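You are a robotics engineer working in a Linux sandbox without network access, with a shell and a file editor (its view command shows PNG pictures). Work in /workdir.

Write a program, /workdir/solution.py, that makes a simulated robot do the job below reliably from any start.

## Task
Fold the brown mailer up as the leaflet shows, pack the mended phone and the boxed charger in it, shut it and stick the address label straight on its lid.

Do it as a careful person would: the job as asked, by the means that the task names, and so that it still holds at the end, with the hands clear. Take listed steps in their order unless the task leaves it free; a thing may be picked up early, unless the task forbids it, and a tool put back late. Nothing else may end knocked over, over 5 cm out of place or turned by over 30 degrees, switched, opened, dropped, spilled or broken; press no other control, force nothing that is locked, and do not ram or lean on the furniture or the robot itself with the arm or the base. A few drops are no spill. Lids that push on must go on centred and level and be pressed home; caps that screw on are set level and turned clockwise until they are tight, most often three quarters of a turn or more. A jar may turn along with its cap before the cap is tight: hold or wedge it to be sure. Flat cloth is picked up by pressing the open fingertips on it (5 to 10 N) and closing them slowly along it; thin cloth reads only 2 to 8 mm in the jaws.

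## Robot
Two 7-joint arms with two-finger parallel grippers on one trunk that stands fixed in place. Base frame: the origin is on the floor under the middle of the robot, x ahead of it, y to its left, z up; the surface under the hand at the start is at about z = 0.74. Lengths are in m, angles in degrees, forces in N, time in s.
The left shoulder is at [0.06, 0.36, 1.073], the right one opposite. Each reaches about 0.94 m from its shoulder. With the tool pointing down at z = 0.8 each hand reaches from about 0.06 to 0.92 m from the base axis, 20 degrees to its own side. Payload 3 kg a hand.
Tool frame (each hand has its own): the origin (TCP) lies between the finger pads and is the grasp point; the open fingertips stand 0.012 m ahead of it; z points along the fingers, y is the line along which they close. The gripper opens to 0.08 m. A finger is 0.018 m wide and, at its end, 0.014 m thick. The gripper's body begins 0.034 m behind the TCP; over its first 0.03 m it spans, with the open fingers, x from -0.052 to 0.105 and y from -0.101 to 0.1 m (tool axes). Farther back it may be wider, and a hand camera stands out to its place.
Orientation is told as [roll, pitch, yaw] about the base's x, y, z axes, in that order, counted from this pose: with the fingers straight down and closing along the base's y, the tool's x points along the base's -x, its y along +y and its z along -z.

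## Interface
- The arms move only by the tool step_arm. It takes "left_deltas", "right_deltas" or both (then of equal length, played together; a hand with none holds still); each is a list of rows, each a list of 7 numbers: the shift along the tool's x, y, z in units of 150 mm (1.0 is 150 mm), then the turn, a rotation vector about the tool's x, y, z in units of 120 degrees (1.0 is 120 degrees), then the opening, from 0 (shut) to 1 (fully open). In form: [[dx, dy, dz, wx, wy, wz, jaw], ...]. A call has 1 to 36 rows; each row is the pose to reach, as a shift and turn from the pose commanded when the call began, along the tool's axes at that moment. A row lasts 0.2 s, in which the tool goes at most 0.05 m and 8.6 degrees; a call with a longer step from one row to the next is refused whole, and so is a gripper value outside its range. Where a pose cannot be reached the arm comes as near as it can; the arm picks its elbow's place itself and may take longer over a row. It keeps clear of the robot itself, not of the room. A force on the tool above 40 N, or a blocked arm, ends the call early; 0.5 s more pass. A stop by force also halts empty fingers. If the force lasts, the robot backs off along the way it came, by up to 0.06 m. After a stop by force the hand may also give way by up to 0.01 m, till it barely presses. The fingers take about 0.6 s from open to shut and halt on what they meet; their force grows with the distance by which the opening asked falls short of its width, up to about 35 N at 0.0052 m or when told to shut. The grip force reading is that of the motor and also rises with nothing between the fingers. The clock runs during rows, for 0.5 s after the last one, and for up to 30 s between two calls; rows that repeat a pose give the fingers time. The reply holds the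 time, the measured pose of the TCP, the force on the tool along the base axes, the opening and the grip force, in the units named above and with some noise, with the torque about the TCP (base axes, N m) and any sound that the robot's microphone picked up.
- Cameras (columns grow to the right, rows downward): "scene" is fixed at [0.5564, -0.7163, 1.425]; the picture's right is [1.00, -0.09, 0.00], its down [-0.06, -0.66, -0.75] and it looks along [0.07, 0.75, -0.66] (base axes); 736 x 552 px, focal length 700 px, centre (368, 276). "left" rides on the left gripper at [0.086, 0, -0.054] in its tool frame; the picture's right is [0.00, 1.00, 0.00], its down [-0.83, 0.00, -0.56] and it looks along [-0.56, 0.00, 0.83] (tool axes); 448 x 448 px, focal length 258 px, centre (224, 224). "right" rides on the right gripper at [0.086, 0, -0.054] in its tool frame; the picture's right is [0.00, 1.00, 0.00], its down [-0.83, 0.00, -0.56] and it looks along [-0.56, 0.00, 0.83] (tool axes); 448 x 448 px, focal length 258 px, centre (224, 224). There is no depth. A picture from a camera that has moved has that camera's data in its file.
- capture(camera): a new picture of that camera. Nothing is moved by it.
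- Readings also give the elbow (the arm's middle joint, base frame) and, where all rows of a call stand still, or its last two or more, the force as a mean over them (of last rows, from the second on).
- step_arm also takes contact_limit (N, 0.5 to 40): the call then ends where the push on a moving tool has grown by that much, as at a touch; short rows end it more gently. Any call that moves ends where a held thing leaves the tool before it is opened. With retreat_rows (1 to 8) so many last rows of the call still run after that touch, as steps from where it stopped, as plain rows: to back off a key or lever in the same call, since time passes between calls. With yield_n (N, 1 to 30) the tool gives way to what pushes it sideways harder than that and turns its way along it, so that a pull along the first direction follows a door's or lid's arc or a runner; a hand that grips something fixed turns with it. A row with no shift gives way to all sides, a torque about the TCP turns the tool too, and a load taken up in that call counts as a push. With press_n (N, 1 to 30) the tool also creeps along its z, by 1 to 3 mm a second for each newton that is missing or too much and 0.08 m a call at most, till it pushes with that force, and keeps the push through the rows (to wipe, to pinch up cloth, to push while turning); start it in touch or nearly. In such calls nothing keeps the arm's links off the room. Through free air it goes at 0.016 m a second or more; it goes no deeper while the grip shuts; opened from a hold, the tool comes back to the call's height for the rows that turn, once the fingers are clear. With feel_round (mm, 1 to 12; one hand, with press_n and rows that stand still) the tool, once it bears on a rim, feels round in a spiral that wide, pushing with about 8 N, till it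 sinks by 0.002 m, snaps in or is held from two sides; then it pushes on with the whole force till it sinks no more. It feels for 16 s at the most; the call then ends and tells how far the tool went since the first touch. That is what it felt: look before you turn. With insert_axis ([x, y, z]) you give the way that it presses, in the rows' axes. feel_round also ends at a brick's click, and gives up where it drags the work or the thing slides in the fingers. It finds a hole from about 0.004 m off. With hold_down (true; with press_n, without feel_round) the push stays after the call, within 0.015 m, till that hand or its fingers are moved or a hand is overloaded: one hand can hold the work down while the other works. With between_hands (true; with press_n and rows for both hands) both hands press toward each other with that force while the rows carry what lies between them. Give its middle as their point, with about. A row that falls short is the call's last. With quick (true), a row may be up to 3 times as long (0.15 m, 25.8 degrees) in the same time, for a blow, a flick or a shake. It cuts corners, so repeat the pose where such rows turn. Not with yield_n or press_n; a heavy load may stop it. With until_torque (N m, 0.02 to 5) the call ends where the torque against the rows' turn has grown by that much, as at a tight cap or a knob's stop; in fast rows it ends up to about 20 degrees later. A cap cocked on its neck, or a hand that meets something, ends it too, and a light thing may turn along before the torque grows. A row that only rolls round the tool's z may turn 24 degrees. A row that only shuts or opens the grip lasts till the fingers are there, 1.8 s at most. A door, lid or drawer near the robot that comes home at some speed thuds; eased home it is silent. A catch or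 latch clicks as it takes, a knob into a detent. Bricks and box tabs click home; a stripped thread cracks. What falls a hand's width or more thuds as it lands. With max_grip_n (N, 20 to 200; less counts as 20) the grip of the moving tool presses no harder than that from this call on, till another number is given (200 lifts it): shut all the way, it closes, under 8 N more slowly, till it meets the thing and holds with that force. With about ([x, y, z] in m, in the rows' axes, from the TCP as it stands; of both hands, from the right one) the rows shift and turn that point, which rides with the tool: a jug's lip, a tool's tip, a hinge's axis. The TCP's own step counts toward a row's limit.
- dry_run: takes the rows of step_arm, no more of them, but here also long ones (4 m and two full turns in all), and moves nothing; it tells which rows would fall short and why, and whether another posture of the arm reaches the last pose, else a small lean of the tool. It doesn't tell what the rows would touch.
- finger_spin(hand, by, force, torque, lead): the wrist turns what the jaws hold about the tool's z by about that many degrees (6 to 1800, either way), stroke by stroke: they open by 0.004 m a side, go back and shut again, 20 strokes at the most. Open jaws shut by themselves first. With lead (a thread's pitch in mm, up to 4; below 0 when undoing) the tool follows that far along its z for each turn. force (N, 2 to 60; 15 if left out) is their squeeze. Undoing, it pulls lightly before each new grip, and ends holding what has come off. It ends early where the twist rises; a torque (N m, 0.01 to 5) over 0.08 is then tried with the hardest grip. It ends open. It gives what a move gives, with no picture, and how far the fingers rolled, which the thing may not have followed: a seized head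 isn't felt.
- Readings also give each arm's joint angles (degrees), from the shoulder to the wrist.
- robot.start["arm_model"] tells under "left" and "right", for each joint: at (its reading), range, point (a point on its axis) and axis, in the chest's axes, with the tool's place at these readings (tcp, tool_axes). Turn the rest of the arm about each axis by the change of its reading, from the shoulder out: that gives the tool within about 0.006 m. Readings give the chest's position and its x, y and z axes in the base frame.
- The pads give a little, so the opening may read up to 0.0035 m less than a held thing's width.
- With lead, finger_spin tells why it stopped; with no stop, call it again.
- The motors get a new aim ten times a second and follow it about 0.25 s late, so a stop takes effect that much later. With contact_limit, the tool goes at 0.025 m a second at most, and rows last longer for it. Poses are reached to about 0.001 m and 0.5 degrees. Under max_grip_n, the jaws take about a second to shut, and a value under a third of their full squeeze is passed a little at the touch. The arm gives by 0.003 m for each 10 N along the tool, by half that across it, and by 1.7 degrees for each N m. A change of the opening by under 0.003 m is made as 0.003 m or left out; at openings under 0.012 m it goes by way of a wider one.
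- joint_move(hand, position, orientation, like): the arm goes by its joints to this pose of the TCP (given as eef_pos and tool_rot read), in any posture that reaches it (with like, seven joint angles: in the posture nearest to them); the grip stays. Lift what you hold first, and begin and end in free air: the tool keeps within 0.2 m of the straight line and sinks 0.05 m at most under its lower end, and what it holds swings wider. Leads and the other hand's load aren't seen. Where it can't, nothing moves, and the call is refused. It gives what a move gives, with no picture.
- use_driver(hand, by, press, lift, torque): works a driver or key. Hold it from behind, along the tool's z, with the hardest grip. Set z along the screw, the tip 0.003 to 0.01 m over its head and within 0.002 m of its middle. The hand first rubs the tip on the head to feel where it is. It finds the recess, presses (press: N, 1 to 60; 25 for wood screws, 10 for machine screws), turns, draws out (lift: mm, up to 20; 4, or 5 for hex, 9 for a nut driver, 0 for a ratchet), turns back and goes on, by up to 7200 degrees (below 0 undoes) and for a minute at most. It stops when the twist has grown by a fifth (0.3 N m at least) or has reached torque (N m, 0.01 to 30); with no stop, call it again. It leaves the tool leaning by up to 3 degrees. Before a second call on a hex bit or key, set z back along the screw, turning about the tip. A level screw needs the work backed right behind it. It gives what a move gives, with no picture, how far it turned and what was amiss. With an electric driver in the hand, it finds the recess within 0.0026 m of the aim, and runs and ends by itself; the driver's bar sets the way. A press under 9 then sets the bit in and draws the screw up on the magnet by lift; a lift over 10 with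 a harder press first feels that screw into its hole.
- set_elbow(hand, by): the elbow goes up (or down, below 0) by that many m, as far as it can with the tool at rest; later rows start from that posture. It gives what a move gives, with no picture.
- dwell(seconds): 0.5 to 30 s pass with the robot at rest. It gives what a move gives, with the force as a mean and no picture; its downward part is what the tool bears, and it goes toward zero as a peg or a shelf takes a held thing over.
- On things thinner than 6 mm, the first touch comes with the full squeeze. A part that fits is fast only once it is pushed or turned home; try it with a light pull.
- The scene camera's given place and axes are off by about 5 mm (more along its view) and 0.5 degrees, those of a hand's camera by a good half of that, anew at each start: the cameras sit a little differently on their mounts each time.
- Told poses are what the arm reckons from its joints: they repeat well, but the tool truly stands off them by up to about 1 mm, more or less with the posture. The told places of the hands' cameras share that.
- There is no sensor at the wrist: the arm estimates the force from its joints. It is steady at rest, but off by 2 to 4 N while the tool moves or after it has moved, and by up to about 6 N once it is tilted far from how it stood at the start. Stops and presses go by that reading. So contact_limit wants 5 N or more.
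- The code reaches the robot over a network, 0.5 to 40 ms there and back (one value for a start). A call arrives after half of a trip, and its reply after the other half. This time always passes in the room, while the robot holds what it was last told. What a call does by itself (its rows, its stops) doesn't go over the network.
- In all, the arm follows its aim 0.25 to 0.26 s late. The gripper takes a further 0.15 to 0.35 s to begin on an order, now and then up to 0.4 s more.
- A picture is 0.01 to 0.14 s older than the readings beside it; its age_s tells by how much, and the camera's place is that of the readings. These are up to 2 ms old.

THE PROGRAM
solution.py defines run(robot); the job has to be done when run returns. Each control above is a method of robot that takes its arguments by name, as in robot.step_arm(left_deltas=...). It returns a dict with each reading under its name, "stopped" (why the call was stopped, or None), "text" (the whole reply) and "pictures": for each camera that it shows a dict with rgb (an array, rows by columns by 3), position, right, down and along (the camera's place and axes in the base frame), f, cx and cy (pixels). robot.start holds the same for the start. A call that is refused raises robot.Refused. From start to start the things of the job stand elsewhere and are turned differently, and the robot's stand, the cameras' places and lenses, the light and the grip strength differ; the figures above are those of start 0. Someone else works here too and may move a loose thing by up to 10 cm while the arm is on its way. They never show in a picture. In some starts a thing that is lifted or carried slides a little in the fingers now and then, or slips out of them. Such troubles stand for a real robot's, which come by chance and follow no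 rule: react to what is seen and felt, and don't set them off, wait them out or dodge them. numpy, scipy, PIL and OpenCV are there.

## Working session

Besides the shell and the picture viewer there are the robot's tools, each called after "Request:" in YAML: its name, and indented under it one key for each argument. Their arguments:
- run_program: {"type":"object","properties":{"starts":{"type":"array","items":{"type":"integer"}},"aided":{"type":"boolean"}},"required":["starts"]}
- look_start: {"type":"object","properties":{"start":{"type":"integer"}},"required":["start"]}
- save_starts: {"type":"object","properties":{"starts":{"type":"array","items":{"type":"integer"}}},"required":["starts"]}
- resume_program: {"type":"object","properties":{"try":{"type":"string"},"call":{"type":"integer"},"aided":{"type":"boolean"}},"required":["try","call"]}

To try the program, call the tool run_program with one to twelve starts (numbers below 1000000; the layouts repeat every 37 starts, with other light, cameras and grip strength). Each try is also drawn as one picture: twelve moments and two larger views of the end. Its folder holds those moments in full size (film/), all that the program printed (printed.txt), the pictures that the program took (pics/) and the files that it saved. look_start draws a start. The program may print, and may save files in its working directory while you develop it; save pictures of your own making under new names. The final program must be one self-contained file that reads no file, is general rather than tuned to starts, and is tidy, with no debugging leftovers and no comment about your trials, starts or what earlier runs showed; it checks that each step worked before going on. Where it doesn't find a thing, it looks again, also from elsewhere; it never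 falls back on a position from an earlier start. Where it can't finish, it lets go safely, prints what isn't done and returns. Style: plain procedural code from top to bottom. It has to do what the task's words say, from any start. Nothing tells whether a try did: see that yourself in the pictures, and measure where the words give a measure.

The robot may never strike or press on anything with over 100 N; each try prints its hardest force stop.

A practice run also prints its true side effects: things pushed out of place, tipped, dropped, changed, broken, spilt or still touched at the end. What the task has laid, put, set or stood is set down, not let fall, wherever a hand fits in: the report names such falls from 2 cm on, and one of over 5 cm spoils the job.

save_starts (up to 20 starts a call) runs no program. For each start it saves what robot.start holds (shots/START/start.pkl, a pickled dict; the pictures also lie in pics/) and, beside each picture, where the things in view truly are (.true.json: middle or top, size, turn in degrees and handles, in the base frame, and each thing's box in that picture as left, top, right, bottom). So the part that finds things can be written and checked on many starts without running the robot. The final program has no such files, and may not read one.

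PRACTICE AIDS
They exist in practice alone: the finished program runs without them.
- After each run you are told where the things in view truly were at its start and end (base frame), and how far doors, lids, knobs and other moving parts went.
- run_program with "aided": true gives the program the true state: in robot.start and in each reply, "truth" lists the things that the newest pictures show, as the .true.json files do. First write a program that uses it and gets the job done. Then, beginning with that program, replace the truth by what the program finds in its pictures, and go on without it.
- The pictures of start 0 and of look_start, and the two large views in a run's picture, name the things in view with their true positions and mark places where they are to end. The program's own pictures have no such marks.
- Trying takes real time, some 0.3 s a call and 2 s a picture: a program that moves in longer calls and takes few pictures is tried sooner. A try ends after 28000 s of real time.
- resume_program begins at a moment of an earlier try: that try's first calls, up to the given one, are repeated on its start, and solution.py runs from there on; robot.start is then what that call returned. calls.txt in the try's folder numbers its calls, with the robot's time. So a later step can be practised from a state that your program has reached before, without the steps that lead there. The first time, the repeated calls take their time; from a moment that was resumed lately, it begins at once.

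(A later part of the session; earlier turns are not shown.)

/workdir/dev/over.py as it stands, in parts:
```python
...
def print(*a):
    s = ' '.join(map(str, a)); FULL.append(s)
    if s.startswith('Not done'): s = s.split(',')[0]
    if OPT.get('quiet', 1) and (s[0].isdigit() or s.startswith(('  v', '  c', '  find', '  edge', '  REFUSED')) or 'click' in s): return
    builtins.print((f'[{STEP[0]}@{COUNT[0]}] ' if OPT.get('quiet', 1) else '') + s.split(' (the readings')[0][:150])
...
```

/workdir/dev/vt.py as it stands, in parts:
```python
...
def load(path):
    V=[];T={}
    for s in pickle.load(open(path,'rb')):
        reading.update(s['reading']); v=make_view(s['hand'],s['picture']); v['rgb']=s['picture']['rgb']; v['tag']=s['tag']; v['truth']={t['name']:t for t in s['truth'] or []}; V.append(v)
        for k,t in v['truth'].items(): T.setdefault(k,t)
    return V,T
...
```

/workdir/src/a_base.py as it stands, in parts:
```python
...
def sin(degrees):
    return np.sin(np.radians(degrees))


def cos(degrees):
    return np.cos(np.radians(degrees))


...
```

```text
truly, parts that move: brown mailer right lid wing turns from 90 (shut) to 0 (open) degrees: 0 at the start, -7.9 to 172 on the way, 96.2 at the end; brown mailer tuck flap turns from 90 (shut) to 0 (open) degrees: -0 at the start, -4.6 to 125.5 on the way, 66.3 at the end; brown mailer left front ear turns from 90 (shut) to 0 (open) degrees: -0 at the start, -78.8 to 172 on the way, 89.4 at the end; brown mailer right back ear turns from 90 (shut) to 0 (open) degrees: 0 at the start, 0 to 172 on the way, 89.4 at the end; brown mailer lid turns from 90 (shut) to 0 (open) degrees: -0 at the start, -105 to 0.9 on the way, -45.3 at the end; brown mailer left outer wall turns from 90 (shut) to 0 (open)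 degrees: -0 at the start, -0.1 to 90.6 on the way, 89.5 at the end; brown mailer left wall top turns from 90 (shut) to 0 (open) degrees: -0 at the start, -0 to 89.6 on the way, 85.5 at the end; brown mailer front wall turns from 90 (shut) to 0 (open) degrees: 0 at the start, 0 to 163.3 on the way, 89.6 at the end
[9@211]   STOP@211 l tcp[-87,39,60] F[1,2,-0] q[-33,44,55,130,-113,49,-58]
[9@211]   STOP@211 r tcp[136,1,18] F[1,-0,1] q[-34,75,61,106,-61,44,-53]
[9@214] Could not raise the back wall: stopped in row 3 (right hand): the force on the tool passed its limit at 40 N
[19@538] Could not pack the charger: the mailer is not seen
[19@548] Could not pack the charger: the mailer is not seen
[19@558] Could not pack the charger: the mailer is not seen
[19@568] Could not pack the charger: the mailer is not seen
[19@578] Could not pack the charger: the mailer is not seen
[19@579]    T rwto=85 rowa=90 riwa=94 fwa=90 rwi=96
[19@581] Not done: pack the charger
[19@581] real 1141 s

start 5: the program ran to its end; ended at 1151 s after 643 calls; force stops 1, the hardest at 40 N; side effects: none; picture: runs/066_start5/film.png
truly, at the start (base frame, m): brown mailer middle [0.569, -0.129, 0.741], turned -129.0 degrees; mended phone middle [0.561, 0.184, 0.748], turned 136.0 degrees; brown mailer inside top [0.573, -0.132, 0.743], turned -129.0 degrees; boxed charger middle [0.758, 0.176, 0.749], turned -27.0 degrees; address label middle [0.497, -0.406, 0.815], turned -84.0 degrees; brown mailer left front ear middle [0.576, 0.006, 0.741], turned to -0.0 degrees (shut 90.0, open 0.0); brown mailer left inner wall middle [0.684, 0.014, 0.741], turned to -0.0 degrees (shut 90.0, open 0.0); brown mailer left wall top middle [0.665, -0.01, 0.741], turned to -0.0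 degrees (shut 90.0, open 0.0); brown mailer left outer wall middle [0.644, -0.036, 0.741], turned to -0.0 degrees (shut 90.0, open 0.0); brown mailer right wall top middle [0.474, -0.248, 0.741], turned to -0.0 degrees (shut 90.0, open 0.0); brown mailer right inner wall middle [0.455, -0.273, 0.741], turned to -0.0 degrees (shut 90.0, open 0.0); brown mailer right outer wall middle [0.494, -0.223, 0.741], turned to -0.0 degrees (shut 90.0, open 0.0); label feeder middle [0.542, -0.401, 0.777], turned -84.0 degrees; keypad middle [0.615, 0.32, 0.756], turned -90.0 degrees; brown mailer right back ear middle [0.562, -0.265, 0.741], turned to 0.0 degrees (shut 90.0, open 0.0); brown mailer right front ear middle [0.439, -0.166, 0.741], turned to -0.0 degrees (shut 90.0, open 0.0)
truly, at the end (base frame, m): address label middle [0.498, -0.002, 0.799], turned -92.0 degrees; brown mailer left wall top middle [0.505, 0.109, 0.8], turned to 86.2 degrees (shut 90.0, open 0.0); brown mailer right wall top middle [0.498, -0.067, 0.8], turned to 85.4 degrees (shut 90.0, open 0.0); brown mailer left lid wing middle [0.505, 0.098, 0.776], turned to 95.7 degrees (shut 90.0, open 0.0); brown mailer right lid wing middle [0.499, -0.056, 0.776], turned to 96.2 degrees (shut 90.0, open 0.0); brown mailer left outer wall middle [0.505, 0.112, 0.771], turned to 89.5 degrees (shut 90.0, open 0.0); brown mailer left inner wall middle [0.504, 0.105, 0.772], turned to 93.0 degrees (shut 90.0, open 0.0); brown mailer right outer wall middle [0.497, -0.07, 0.771], turned to 89.5 degrees (shut 90.0, open 0.0); brown mailer right inner wall middle [0.498, -0.063, 0.772], turned to 93.8 degrees (shut 90.0, open 0.0); brown mailer lid middle [0.502, 0.021, 0.797], turned to 91.5 degrees (shut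 90.0, open 0.0); brown mailer front wall middle [0.449, 0.023, 0.77], turned to 89.3 degrees (shut 90.0, open 0.0); brown mailer tuck flap middle [0.452, 0.023, 0.769], turned to 88.1 degrees (shut 90.0, open 0.0); brown mailer back wall middle [0.552, 0.019, 0.771], turned to 91.2 degrees (shut 90.0, open 0.0); display module middle [0.46, 0.32, 0.754], turned 90.0 degrees; earpiece middle [0.535, 0.32, 0.754], turned -90.0 degrees; keypad middle [0.615, 0.32, 0.756], turned -90.0 degrees
truly, parts that move: brown mailer left front ear turns from 90 (shut) to 0 (open) degrees: -0 at the start, -78.8 to 172 on the way, 89.5 at the end; brown mailer left inner wall turns from 90 (shut) to 0 (open) degrees: -0 at the start, -0 to 154.8 on the way, 93 at the end; brown mailer left wall top turns from 90 (shut) to 0 (open) degrees: -0 at the start, -0 to 89.8 on the way, 86.2 at the end; brown mailer left outer wall turns from 90 (shut) to 0 (open) degrees: -0 at the start, -0.2 to 90.6 on the way, 89.5 at the end; brown mailer right wall top turns from 90 (shut) to 0 (open) degrees: -0 at the start, -0 to 89.9 on the way, 85.4 at the end; brown mailer right inner wall turns from 90 (shut) to 0 (open) degrees: -0 at the start, -0 to 154.9 on the way, 93.8 at the end; brown mailer right outer wall turns from 90 (shut) to 0 (open) degrees: -0 at the start, -0.3 to 90.6 on the way, 89.5 at the end; brown mailer right back ear turns from 90 (shut) to 0 (open) degrees: 0 at the start, 0 to 172 on the way, 89.4 at the end
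[10@235]   STOP@235 l tcp[-123,-1,17] F[1,3,-0] q[-50,65,61,133,-84,38,-17]
[10@235]   STOP@235 r tcp[131,0,21] F[-0,-1,3] q[-51,72,62,130,-85,37,-21]
[10@238] Could not fold the right inner wall: stopped in row 3 (right hand): the force on the tool passed its limit at 40 N
[24@643] The mailer is folded, packed, shut and labelled.
[24@643] real 1270 s

start 7: the program ran to its end; ended at 1186 s after 659 calls; force stops 0; side effects: none; picture: runs/066_start7/film.png
truly, at the start (base frame, m): brown mailer middle [0.705, 0.112, 0.741], turned 114.0 degrees; mended phone middle [0.573, 0.376, 0.748], turned 95.0 degrees; brown mailer inside top [0.701, 0.111, 0.743], turned 114.0 degrees; boxed charger middle [0.523, 0.278, 0.749], turned 163.0 degrees; address label middle [0.763, -0.244, 0.815], turned -61.0 degrees; brown mailer left lid wing middle [0.6, -0.044, 0.741], turned to 0.0 degrees (shut 90.0, open 0.0); brown mailer left back ear middle [0.677, -0.02, 0.741], turned to 0.0 degrees (shut 90.0, open 0.0); brown mailer tuck flap middle [0.49, 0.017, 0.741], turned to -0.0 degrees (shut 90.0, open 0.0); brown mailer lid middle [0.559, 0.048, 0.741], turned to -0.0 degrees (shut 90.0, open 0.0); brown mailer back wall middle [0.631, 0.08, 0.741], turned to -0.0 degrees (shut 90.0, open 0.0); label feeder middle [0.803, -0.222, 0.777], turned -61.0 degrees; brown mailer left wall top middle [0.767, -0.027, 0.741], turned to -0.0 degrees (shut 90.0, open 0.0); brown mailer left inner wall middle [0.779, -0.056, 0.741], turned to -0.0 degrees (shut 90.0, open 0.0); brown mailer left outer wall middle [0.753, 0.003, 0.741], turned to -0.0 degrees (shut 90.0, open 0.0); display module middle [0.56, 0.47, 0.754], turned 90.0 degrees; earpiece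 middle [0.635, 0.47, 0.754], turned -90.0 degrees
truly, at the end (base frame, m): address label middle [0.607, 0.062, 0.799], turned -89.0 degrees; brown mailer right wall top middle [0.614, -0.003, 0.8], turned to 85.0 degrees (shut 90.0, open 0.0); brown mailer left wall top middle [0.608, 0.173, 0.8], turned to 85.9 degrees (shut 90.0, open 0.0); brown mailer right lid wing middle [0.614, 0.008, 0.776], turned to 96.2 degrees (shut 90.0, open 0.0); brown mailer left lid wing middle [0.61, 0.162, 0.776], turned to 96.4 degrees (shut 90.0, open 0.0); brown mailer right outer wall middle [0.614, -0.006, 0.771], turned to 89.5 degrees (shut 90.0, open 0.0); brown mailer left outer wall middle [0.608, 0.176, 0.771], turned to 89.5 degrees (shut 90.0, open 0.0); brown mailer right inner wall middle [0.613, 0.001, 0.772], turned to 94.3 degrees (shut 90.0, open 0.0); brown mailer left inner wall middle [0.609, 0.169, 0.772], turned to 93.4 degrees (shut 90.0, open 0.0); brown mailer lid middle [0.611, 0.085, 0.797], turned to 91.5 degrees (shut 90.0, open 0.0); brown mailer front wall middle [0.559, 0.084, 0.77], turned to 89.3 degrees (shut 90.0, open 0.0); brown mailer tuck flap middle [0.562, 0.084, 0.769], turned to 88.1 degrees (shut 90.0, open 0.0); brown mailer back wall middle [0.662, 0.086, 0.771], turned to 91.2 degrees (shut 90.0, open 0.0); label feeder middle [0.803, -0.222, 0.777], turned -61.0 degrees; earpiece middle [0.635, 0.47, 0.754], turned -90.0 degrees; display module middle [0.56, 0.47, 0.754], turned 90.0 degrees
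truly, parts that move: brown mailer left lid wing turns from 90 (shut) to 0 (open) degrees: 0 at the start, 0 to 172 on the way, 96.4 at the end; brown mailer left back ear turns from 90 (shut) to 0 (open) degrees: 0 at the start, 0 to 172 on the way, 89.5 at the end; brown mailer tuck flap turns from 90 (shut) to 0 (open) degrees: -0 at the start, -3.3 to 125.1 on the way, 88.1 at the end; brown mailer lid turns from 90 (shut) to 0 (open) degrees: -0 at the start, -104.3 to 91.5 on the way, 91.5 at the end; brown mailer back wall turns from 90 (shut) to 0 (open) degrees: -0 at the start, -0.1 to 92.8 on the way, 91.2 at the end; brown mailer left wall top turns from 90 (shut) to 0 (open) degrees: -0 at the start, -0 to 88.8 on the way, 85.9 at the end; brown mailer left inner wall turns from 90 (shut) to 0 (open) degrees: -0 at the start, -0 to 154.5 on the way, 93.4 at the end; brown mailer left outer wall turns from 90 (shut) to 0 (open) degrees: -0 at the start, -0.2 to 90.5 on the way, 89.5 at the end
[19@492] Could not pack the charger: stopped in row 8 (left hand): the held thing left the tool; the commanded pose is now the measured one
[19@505]   NOT FOUND charger [592. 301. 163.] 0.14
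[24@659] The mailer is folded, packed, shut and labelled.
[24@659] real 1275 s

start 34: the program ran to its end; ended at 1019 s after 587 calls; force stops 4, the hardest at 40 N; side effects: none; picture: runs/066_start34/film.png
truly, at the start (base frame, m): brown mailer middle [0.583, 0.034, 0.741], turned -90.0 degrees; mended phone middle [0.657, 0.289, 0.748], turned -148.0 degrees; brown mailer inside top [0.587, 0.034, 0.743], turned -90.0 degrees; boxed charger middle [0.833, 0.226, 0.749], turned 32.0 degrees; address label middle [0.734, -0.276, 0.815], turned -120.0 degrees; brown mailer right inner wall middle [0.583, -0.15, 0.741], turned to -0.0 degrees (shut 90.0, open 0.0); brown mailer right wall top middle [0.583, -0.119, 0.741], turned to -0.0 degrees (shut 90.0, open 0.0); brown mailer right outer wall middle [0.583, -0.086, 0.741], turned to -0.0 degrees (shut 90.0, open 0.0); display module middle [0.61, 0.42, 0.754], turned 90.0 degrees; brown mailer right front ear middle [0.504, -0.076, 0.741], turned to -0.0 degrees (shut 90.0, open 0.0); brown mailer right back ear middle [0.662, -0.076, 0.741], turned to 0.0 degrees (shut 90.0, open 0.0); label feeder middle [0.774, -0.298, 0.777], turned -120.0 degrees; brown mailer left inner wall middle [0.582, 0.218, 0.741], turned to 0.0 degrees (shut 90.0, open 0.0); earpiece middle [0.685, 0.42, 0.754], turned -90.0 degrees; brown mailer left wall top middle [0.582, 0.186, 0.741], turned to 0.0 degrees (shut 90.0, open 0.0); main board middle [0.63, 0.515, 0.754], turned -90.0 degrees
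truly, at the end (base frame, m): brown mailer middle [0.665, 0.071, 0.741], turned -91.0 degrees; mended phone middle [0.743, 0.31, 0.748], turned -140.0 degrees; brown mailer inside top [0.669, 0.071, 0.743], turned -91.0 degrees; boxed charger middle [0.54, 0.311, 0.749], turned 0.0 degrees; address label middle [0.734, -0.276, 0.815], turned -120.0 degrees; brown mailer tuck flap middle [0.799, 0.069, 0.876], turned to 62.8 degrees (shut 90.0, open 0.0); brown mailer right lid wing middle [0.747, -0.008, 0.843], turned to 95.9 degrees (shut 90.0, open 0.0); brown mailer lid middle [0.758, 0.07, 0.825], turned to -59.6 degrees (shut 90.0, open 0.0); brown mailer left lid wing middle [0.749, 0.147, 0.843], turned to 96.4 degrees (shut 90.0, open 0.0); brown mailer left wall top middle [0.665, 0.158, 0.8], turned to 87.1 degrees (shut 90.0, open 0.0); brown mailer back wall middle [0.716, 0.07, 0.771], turned to 90.5 degrees (shut 90.0, open 0.0); brown mailer right wall top middle [0.664, -0.017, 0.8], turned to 86.2 degrees (shut 90.0, open 0.0); brown mailer left outer wall middle [0.666, 0.162, 0.771], turned to 89.5 degrees (shut 90.0, open 0.0); brown mailer left front ear middle [0.636, 0.159, 0.769], turned to 89.4 degrees (shut 90.0, open 0.0); brown mailer left inner wall middle [0.665, 0.154, 0.772], turned to 92.2 degrees (shut 90.0, open 0.0); brown mailer right back ear middle [0.692, -0.017, 0.769], turned to 89.4 degrees (shut 90.0, open 0.0)
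truly, parts that move: brown mailer right inner wall turns from 90 (shut) to 0 (open) degrees: -0 at the start, -0 to 154.6 on the way, 93 at the end; brown mailer right wall top turns from 90 (shut) to 0 (open) degrees: -0 at the start, -0 to 88.8 on the way, 86.2 at the end; brown mailer right outer wall turns from 90 (shut) to 0 (open) degrees: -0 at the start, -0.2 to 90.5 on the way, 89.5 at the end; brown mailer right front ear turns from 90 (shut) to 0 (open) degrees: -0 at the start, -78.8 to 172 on the way, 89.4 at the end; brown mailer right back ear turns from 90 (shut) to 0 (open) degrees: 0 at the start, 0 to 172 on the way, 89.4 at the end; brown mailer left inner wall turns from 90 (shut) to 0 (open) degrees: 0 at the start, 0 to 154.5 on the way, 92.2 at the end; brown mailer left wall top turns from 90 (shut) to 0 (open) degrees: 0 at the start, 0 to 89.1 on the way, 87.1 at the end; brown mailer left outer wall turns from 90 (shut) to 0 (open) degrees: -0 at the start, -0.2 to 90.5 on the way, 89.5 at the end
[5@135]   STOP@135 l tcp[-34,57,18] F[0,-1,4] q[-24,68,50,94,-42,36,-55]
[5@135]   STOP@135 r tcp[30,-122,13] F[1,1,1] q[-14,68,60,107,-74,56,-9]
[5@138] Could not lift the front wall: stopped in row 4 (left hand): the force on the tool passed its limit at 40 N
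[5@161]   STOP@161 l tcp[-35,57,18] F[1,-3,4] q[-24,68,50,94,-42,36,-54]
[5@161]   STOP@161 r tcp[30,-120,13] F[-0,2,2] q[-14,68,59,106,-73,56,-10]
[5@164] Could not lift the front wall: stopped in row 4 (left hand): the force on the tool passed its limit at 40 N
[5@187]   STOP@187 l tcp[-35,57,18] F[1,0,3] q[-25,68,50,94,-43,36,-54]
[5@187]   STOP@187 r tcp[30,-121,12] F[-1,2,0] q[-14,68,59,106,-73,56,-10]
[5@190] Could not lift the front wall: stopped in row 4 (left hand): the force on the tool passed its limit at 40 N
[5@213]   STOP@213 l tcp[-35,57,18] F[1,-0,0] q[-25,68,50,93,-42,37,-54]
[5@213]   STOP@213 r tcp[29,-120,12] F[0,2,1] q[-14,68,59,105,-72,56,-12]
[5@216] Could not lift the front wall: stopped in row 4 (left hand): the force on the tool passed its limit at 40 N
[18@577]   @577 right hand out of reach, approached as far as the arm can: row 7 (row 7: the arm is stretched; short by 0.011 m and 1.0 degrees)
[18@577] Could not crease the tuck flap: a pose is out of reach
[18@584]   @584 right hand out of reach, approached as far as the arm can: row 3 (row 3: the arm is stretched; short by 0.03 m and 0.0 degrees)
[18@584] Could not crease the tuck flap: a pose is out of reach
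[18@585]    T tu=63 rwi=96 li=-60 lwi=96 lwto=87 bwa=90 rwto=86 lowa=90 lfea=89 liwa=92 riwa=93
[18@587] Not done: crease the tuck flap
[18@587] real 1144 s

start 25: the program ran to its end; ended at 1188 s after 660 calls; force stops 0; side effects: none; picture: runs/066_start25/film.png
truly, at the start (base frame, m): brown mailer middle [0.455, -0.011, 0.741], turned -70.0 degrees; mended phone middle [0.656, 0.228, 0.748], turned -121.0 degrees; brown mailer inside top [0.458, -0.01, 0.743], turned -70.0 degrees; boxed charger middle [0.521, 0.293, 0.749], turned 55.0 degrees; address label middle [0.446, -0.3, 0.815], turned -103.0 degrees; brown mailer right inner wall middle [0.517, -0.184, 0.741], turned to -0.0 degrees (shut 90.0, open 0.0); brown mailer right wall top middle [0.506, -0.155, 0.741], turned to -0.0 degrees (shut 90.0, open 0.0); label feeder middle [0.49, -0.311, 0.777], turned -103.0 degrees; brown mailer right outer wall middle [0.495, -0.124, 0.741], turned to -0.0 degrees (shut 90.0, open 0.0); brown mailer right front ear middle [0.417, -0.141, 0.741], turned to -0.0 degrees (shut 90.0, open 0.0); brown mailer right back ear middle [0.566, -0.088, 0.741], turned to 0.0 degrees (shut 90.0, open 0.0); brown mailer right lid wing middle [0.639, -0.052, 0.741], turned to 0.0 degrees (shut 90.0, open 0.0); brown mailer front wall middle [0.379, -0.038, 0.741], turned to 0.0 degrees (shut 90.0, open 0.0); brown mailer back wall middle [0.531, 0.016, 0.741], turned to -0.0 degrees (shut 90.0, open 0.0); brown mailer left lid wing middle [0.571, 0.137, 0.741], turned to 0.0 degrees (shut 90.0, open 0.0); keypad middle [0.615, 0.42, 0.756], turned -90.0 degrees
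truly, at the end (base frame, m): address label middle [0.553, 0.092, 0.799], turned -90.0 degrees; brown mailer left wall top middle [0.557, 0.202, 0.8], turned to 85.4 degrees (shut 90.0, open 0.0); brown mailer right wall top middle [0.555, 0.027, 0.8], turned to 85.3 degrees (shut 90.0, open 0.0); brown mailer left lid wing middle [0.558, 0.192, 0.776], turned to 96.4 degrees (shut 90.0, open 0.0); brown mailer right lid wing middle [0.556, 0.037, 0.776], turned to 96.3 degrees (shut 90.0, open 0.0); brown mailer left outer wall middle [0.557, 0.206, 0.771], turned to 89.5 degrees (shut 90.0, open 0.0); brown mailer left inner wall middle [0.557, 0.199, 0.772], turned to 93.9 degrees (shut 90.0, open 0.0); brown mailer right outer wall middle [0.555, 0.024, 0.771], turned to 89.5 degrees (shut 90.0, open 0.0); brown mailer right inner wall middle [0.555, 0.031, 0.772], turned to 94.0 degrees (shut 90.0, open 0.0); brown mailer lid middle [0.556, 0.115, 0.797], turned to 91.5 degrees (shut 90.0, open 0.0); brown mailer front wall middle [0.504, 0.115, 0.77], turned to 89.3 degrees (shut 90.0, open 0.0); brown mailer tuck flap middle [0.507, 0.115, 0.769], turned to 88.1 degrees (shut 90.0, open 0.0); brown mailer back wall middle [0.607, 0.114, 0.771], turned to 91.2 degrees (shut 90.0, open 0.0); keypad middle [0.615, 0.42, 0.756], turned -90.0 degrees; display module middle [0.46, 0.42, 0.754], turned 90.0 degrees; parts rest middle [0.56, 0.465, 0.746], turned -90.0 degrees
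truly, parts that move: brown mailer right inner wall turns from 90 (shut) to 0 (open) degrees: -0 at the start, -0 to 154.9 on the way, 94 at the end; brown mailer right wall top turns from 90 (shut) to 0 (open) degrees: -0 at the start, -0 to 89 on the way, 85.3 at the end; brown mailer right outer wall turns from 90 (shut) to 0 (open) degrees: -0 at the start, -0.2 to 90.7 on the way, 89.5 at the end; brown mailer right front ear turns from 90 (shut) to 0 (open) degrees: -0 at the start, -78.8 to 172 on the way, 89.4 at the end; brown mailer right back ear turns from 90 (shut) to 0 (open) degrees: 0 at the start, 0 to 172 on the way, 89.5 at the end; brown mailer right lid wing turns from 90 (shut) to 0 (open) degrees: 0 at the start, -1.4 to 172 on the way, 96.3 at the end; brown mailer front wall turns from 90 (shut) to 0 (open) degrees: 0 at the start, 0 to 163.3 on the way, 89.3 at the end; brown mailer back wall turns from 90 (shut) to 0 (open) degrees: -0 at the start, -0.1 to 92.8 on the way, 91.2 at the end
[19@491] Could not pack the charger: a finger met something beside the charger
[19@504]   NOT FOUND charger [401. 261. 109.] 0.42
[24@660] The mailer is folded, packed, shut and labelled.
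[24@660] real 1282 s

start 16: the program ran to its end; ended at 183 s after 96 calls; force stops 0; side effects: none; picture: runs/066_start16/film.png
truly, at the start (base frame, m): brown mailer middle [0.638, -0.045, 0.741], turned 170.0 degrees; mended phone middle [0.582, 0.139, 0.748], turned 95.0 degrees; brown mailer inside top [0.637, -0.049, 0.743], turned 170.0 degrees; boxed charger middle [0.761, 0.146, 0.749], turned 29.0 degrees; address label middle [0.642, -0.434, 0.815], turned -72.0 degrees; label feeder middle [0.684, -0.42, 0.777], turned -72.0 degrees; brown mailer tuck flap middle [0.599, -0.277, 0.741], turned to -0.0 degrees (shut 90.0, open 0.0); brown mailer lid middle [0.611, -0.203, 0.741], turned to -0.0 degrees (shut 90.0, open 0.0); brown mailer right lid wing middle [0.512, -0.186, 0.741], turned to 0.0 degrees (shut 90.0, open 0.0); brown mailer left lid wing middle [0.71, -0.22, 0.741], turned to 0.0 degrees (shut 90.0, open 0.0); brown mailer back wall middle [0.624, -0.125, 0.741], turned to -0.0 degrees (shut 90.0, open 0.0); brown mailer right back ear middle [0.516, -0.105, 0.741], turned to 0.0 degrees (shut 90.0, open 0.0); brown mailer front wall middle [0.651, 0.034, 0.741], turned to 0.0 degrees (shut 90.0, open 0.0); keypad middle [0.665, 0.32, 0.756], turned -90.0 degrees; brown mailer left back ear middle [0.733, -0.142, 0.741], turned to 0.0 degrees (shut 90.0, open 0.0); earpiece middle [0.585, 0.32, 0.754], turned -90.0 degrees
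truly, at the end (base frame, m): brown mailer middle [0.638, -0.045, 0.741], turned 170.0 degrees; mended phone middle [0.791, 0.263, 0.748], turned 110.0 degrees; brown mailer inside top [0.637, -0.049, 0.743], turned 170.0 degrees; boxed charger middle [0.683, 0.23, 0.749], turned 50.0 degrees; address label middle [0.642, -0.434, 0.815], turned -72.0 degrees; brown mailer left outer wall middle [0.756, -0.066, 0.741], turned to -0.0 degrees (shut 90.0, open 0.0); brown mailer left wall top middle [0.788, -0.071, 0.741], turned to -0.0 degrees (shut 90.0, open 0.0); brown mailer left inner wall middle [0.819, -0.076, 0.741], turned to -0.0 degrees (shut 90.0, open 0.0); brown mailer left back ear middle [0.733, -0.142, 0.741], turned to 0.0 degrees (shut 90.0, open 0.0); brown mailer left front ear middle [0.76, 0.014, 0.741], turned to -0.0 degrees (shut 90.0, open 0.0); brown mailer back wall middle [0.624, -0.125, 0.741], turned to -0.0 degrees (shut 90.0, open 0.0); leaflet middle [0.972, -0.135, 0.873], turned -96.0 degrees; brown mailer front wall middle [0.651, 0.034, 0.741], turned to 0.0 degrees (shut 90.0, open 0.0); brown mailer left lid wing middle [0.71, -0.22, 0.741], turned to 0.0 degrees (shut 90.0, open 0.0); brown mailer lid middle [0.611, -0.203, 0.741], turned to -0.0 degrees (shut 90.0, open 0.0); brown mailer right outer wall middle [0.52, -0.025, 0.741], turned to -0.0 degrees (shut 90.0, open 0.0)
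truly, parts that move: brown mailer tuck flap turns from 90 (shut) to 0 (open) degrees: -0 at the start, -0 to -0 on the way, -0 at the end; brown mailer lid turns from 90 (shut) to 0 (open) degrees: -0 at the start, -0 to -0 on the way, -0 at the end; brown mailer right lid wing turns from 90 (shut) to 0 (open) degrees: 0 at the start, 0 to 0 on the way, 0 at the end; brown mailer left lid wing turns from 90 (shut) to 0 (open) degrees: 0 at the start, 0 to 0 on the way, 0 at the end; brown mailer back wall turns from 90 (shut) to 0 (open) degrees: -0 at the start, -0 to -0 on the way, -0 at the end; brown mailer right back ear turns from 90 (shut) to 0 (open) degrees: 0 at the start, 0 to 0 on the way, 0 at the end; brown mailer front wall turns from 90 (shut) to 0 (open) degrees: 0 at the start, 0 to 0 on the way, 0 at the end; brown mailer left back ear turns from 90 (shut) to 0 (open) degrees: 0 at the start, 0 to 0 on the way, 0 at the end
[2@62]   @62 right hand out of reach, approached as far as the arm can: row 8 (row 8: the arm is stretched; short by 0.006 m and 0.0 degrees)
[2@62] Could not fold the first back ear: a pose is out of reach
[2@66]   @66 right hand out of reach, approached as far as the arm can: row 3 (row 3: the arm is stretched; short by 0.028 m and 0.0 degrees)
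[2@66] Could not fold the first back ear: a pose is out of reach
[2@67]   @67 right hand out of reach, approached as far as the arm can: row 6 (row 6: the arm is stretched; short by 0.004 m and 0.0 degrees)
[2@67] The right hand did not come clear: a pose is out of reach
[2@75]   @75 right hand out of reach, approached as far as the arm can: row 7 (row 7: the arm is stretched; short by 0.009 m and 0.0 degrees)
[2@75] Could not fold the first back ear: a pose is out of reach
[2@79]   @79 right hand out of reach, approached as far as the arm can: row 2 (row 2: the arm is stretched; short by 0.008 m and 0.0 degrees)
[2@79] Could not fold the first back ear: a pose is out of reach
[2@80]   @80 right hand out of reach, approached as far as the arm can: row 6 (row 6: the arm is stretched; short by 0.004 m and 0.0 degrees)
[2@80] The right hand did not come clear: a pose is out of reach
[2@89]   @89 right hand out of reach, approached as far as the arm can: row 7 (row 7: the arm is stretched; short by 0.01 m and 0.0 degrees)
[2@89] Could not fold the first back ear: a pose is out of reach
[2@93]   @93 right hand out of reach, approached as far as the arm can: row 3 (row 3: the arm is stretched; short by 0.027 m and 0.0 degrees)
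[2@93] Could not fold the first back ear: a pose is out of reach
[2@94]    T 
[2@96] Not done: fold the first back ear
[2@96] real 184 s
```

```bash
cd /workdir
python3 - <<'E'
import pickle,numpy as np,glob
I=lambda v:','.join(f'{x:.0f}' for x in v)
for st in (19,33,11,6,1,5,7,34,25):
    S,L,C=pickle.load(open(f'/workdir/runs/066_start{st}/log.pkl','rb'))
    a,b=S[5][0],S[6][0]; fr=[l['frame'] for l in L if l['n']<=a][-1]
    c,s=np.cos(np.radians(fr[2])),np.sin(np.radians(fr[2])); A=np.array([[c,-s,0],[s,c,0],[0,0,1]]); O=np.array([fr[0],fr[1],740])
    cs=[(n,r) for n,k,r in C if a<n<=b]; P=lambda r,h:(np.array(r[h+'_eef_pos'])*1000-O)@A
    out=[]
    for (n,r),(m,q),(m2,q2) in zip(cs,cs[1:],cs[2:]):
        if P(r,'right')[2]<15 and P(q,'right')[2]<15 and P(q,'right')[1]-P(r,'right')[1]>4:
            F=lambda r,h:I(np.array(r[h+'_wrist_force'])@A)
            out.append(f"L{F(r,'left')}>{F(q,'left')} dL{(P(q,'left')-P(r,'left')).round(1)} R{F(r,'right')}>{F(q,'right')}"+(' STOP' if q['stopped'] else ''))
    print(st,fr.round(0),'q',I(q['left_joint angles'][:0]),*out,sep=' | ')
    if st==34: print([r['text'] for n,r in cs if n==135][0][:700])
E
```

```text
19 | [ 490. -114.  278.] | q |  | L-4,-3,23>-3,2,21 dL[-0.1  2.3  0.3] R0,1,1>4,-13,3
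33 | [591. -31. 270.] | q |  | L-5,-6,22>-1,-3,3 dL[0.2 0.2 0.2] R1,-1,1>2,-0,-1 STOP | L-4,-5,22>-0,1,22 dL[-0.2  2.2  0.2] R2,-0,-2>5,-10,2
11 | [640. -31. 270.] | q |  | L-2,-6,21>1,-1,20 dL[-0.2  2.   0.1] R1,0,-2>4,-10,1
6 | [589.  15. 258.] | q |  | L-4,-5,21>-1,-1,22 dL[-0.2  1.2 -0.2] R-0,1,1>1,-8,1
1 | [560.  71. 286.] | q |  | L-3,-3,22>-2,-0,21 dL[-0.1  0.7  0.2] R1,-1,1>5,-13,5
5 | [495.  19. 270.] | q |  | L-5,-3,22>-3,1,20 dL[0.1 0.7 0.5] R-1,1,-1>3,-11,0
7 | [591.  87. 270.] | q |  | L-2,-7,23>-1,-4,22 dL[0.2 0.4 0.1] R1,-0,-1>2,-10,3
34 | [640.  64. 270.] | q |  | L1,-6,22>0,-1,4 dL[-0.4  1.5  0.3] R0,-0,1>1,1,1 STOP | L-2,-7,21>1,-3,4 dL[-0.7  1.6  0.4] R-0,1,1>-0,2,2 STOP | L3,-5,21>1,0,3 dL[-0.5  1.   0.2] R-0,2,2>-1,2,0 STOP | L-1,-8,22>1,-0,0 dL[-1.   1.7  0.5] R1,2,-0>0,2,1 STOP | L-1,-7,21>1,-1,20 dL[0.  1.9 0.1] R0,2,0>2,-6,0
clock: 229.4
left_eef_pos: [0.6974, 0.0985, 0.7577]
left_tool_rot: [0.0, -22.0, -90.0]
left_wrist_force: [-1.4, -0.4, 4.1]
left_ft_torque: [0.12, 0.07, -0.06]
left_finger_gap: 0.0799
left_finger_force: 0.0
left_joint angles: [-24.5, 67.7, 49.6, 94.3, -41.6, 35.7, -54.7]
left_elbow: [0.3711, 0.4329, 1.143]
right_eef_pos: [0.5188, 0.0347, 0.7531]
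right_tool_rot: [0.1, 0.1, 90.0]
right_wrist_force: [1.1, -1.3, 1.2]
right_ft_torque: [0.13, 0.11, 0.09]
right_finger_gap: 0.0
right_finger_force: 19.6
right_joint angles: [-14.3, 67.5, 59.5, 106.6, -73.6, 56.2, -9.0]
right_elbow: [0.376, -0.3669, 1.155]
right joints allow a turn about the tool's z of: [200.0, -200.0]
chest position: [-0.0002, -0.0002
25 | [530. 110. 270.] | q |  | L-3,-4,21>-3,-1,22 dL[-0.1  1.4  0.1] R-1,-1,1>4,-11,2
```

```bash
cd /workdir; ls; wc -l src/*.py dev/over.py
```

```text
__pycache__
dev
ed.py
lg.py
mk.py
mk.sh
mont.py
pics
pr.sh
runs
shots
solution.py
src
start0
view
  123 src/a_base.py
  129 src/b_motion.py
  163 src/c_vision.py
  245 src/d_find.py
  213 src/e_look.py
  300 src/f_fold.py
  197 src/g_lid.py
   68 src/h_run.py
  114 dev/over.py
 1552 total
src/ complete draft written. ./mk.py "dict(last=5,trace='kink',show='fwa')" [run step] builds with overlay dev/over.py (resume: prints call number); ./mk.py final = clean build.
ctx8: run 057: flow works to stand_lid_up. Runs are parallel (15 min). New: back wall by grip, wings squeezed flat (rest 93), one-hand close with lean-40 pin. ./pr.sh run start lo hi ; ./lg.py run start from to; vt.run_views/restore
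ctx9: fixes 1-8 of summary in; go() single hand; unsure set; pinch (label pose in fingers), lies_in_box, label_on_lid written (to be checked on pictures)
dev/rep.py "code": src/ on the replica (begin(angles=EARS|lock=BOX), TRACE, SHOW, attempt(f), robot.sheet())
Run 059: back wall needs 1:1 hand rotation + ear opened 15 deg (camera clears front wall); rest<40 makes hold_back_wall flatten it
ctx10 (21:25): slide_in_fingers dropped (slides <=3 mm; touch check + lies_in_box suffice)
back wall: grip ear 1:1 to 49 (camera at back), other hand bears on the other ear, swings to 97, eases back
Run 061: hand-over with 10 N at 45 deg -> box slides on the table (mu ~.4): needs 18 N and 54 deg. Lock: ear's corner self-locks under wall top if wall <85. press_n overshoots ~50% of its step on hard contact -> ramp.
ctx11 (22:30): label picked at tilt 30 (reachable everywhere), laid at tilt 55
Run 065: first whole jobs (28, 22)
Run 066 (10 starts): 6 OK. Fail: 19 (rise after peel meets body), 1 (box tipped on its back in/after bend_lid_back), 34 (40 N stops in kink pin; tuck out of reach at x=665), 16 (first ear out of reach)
```

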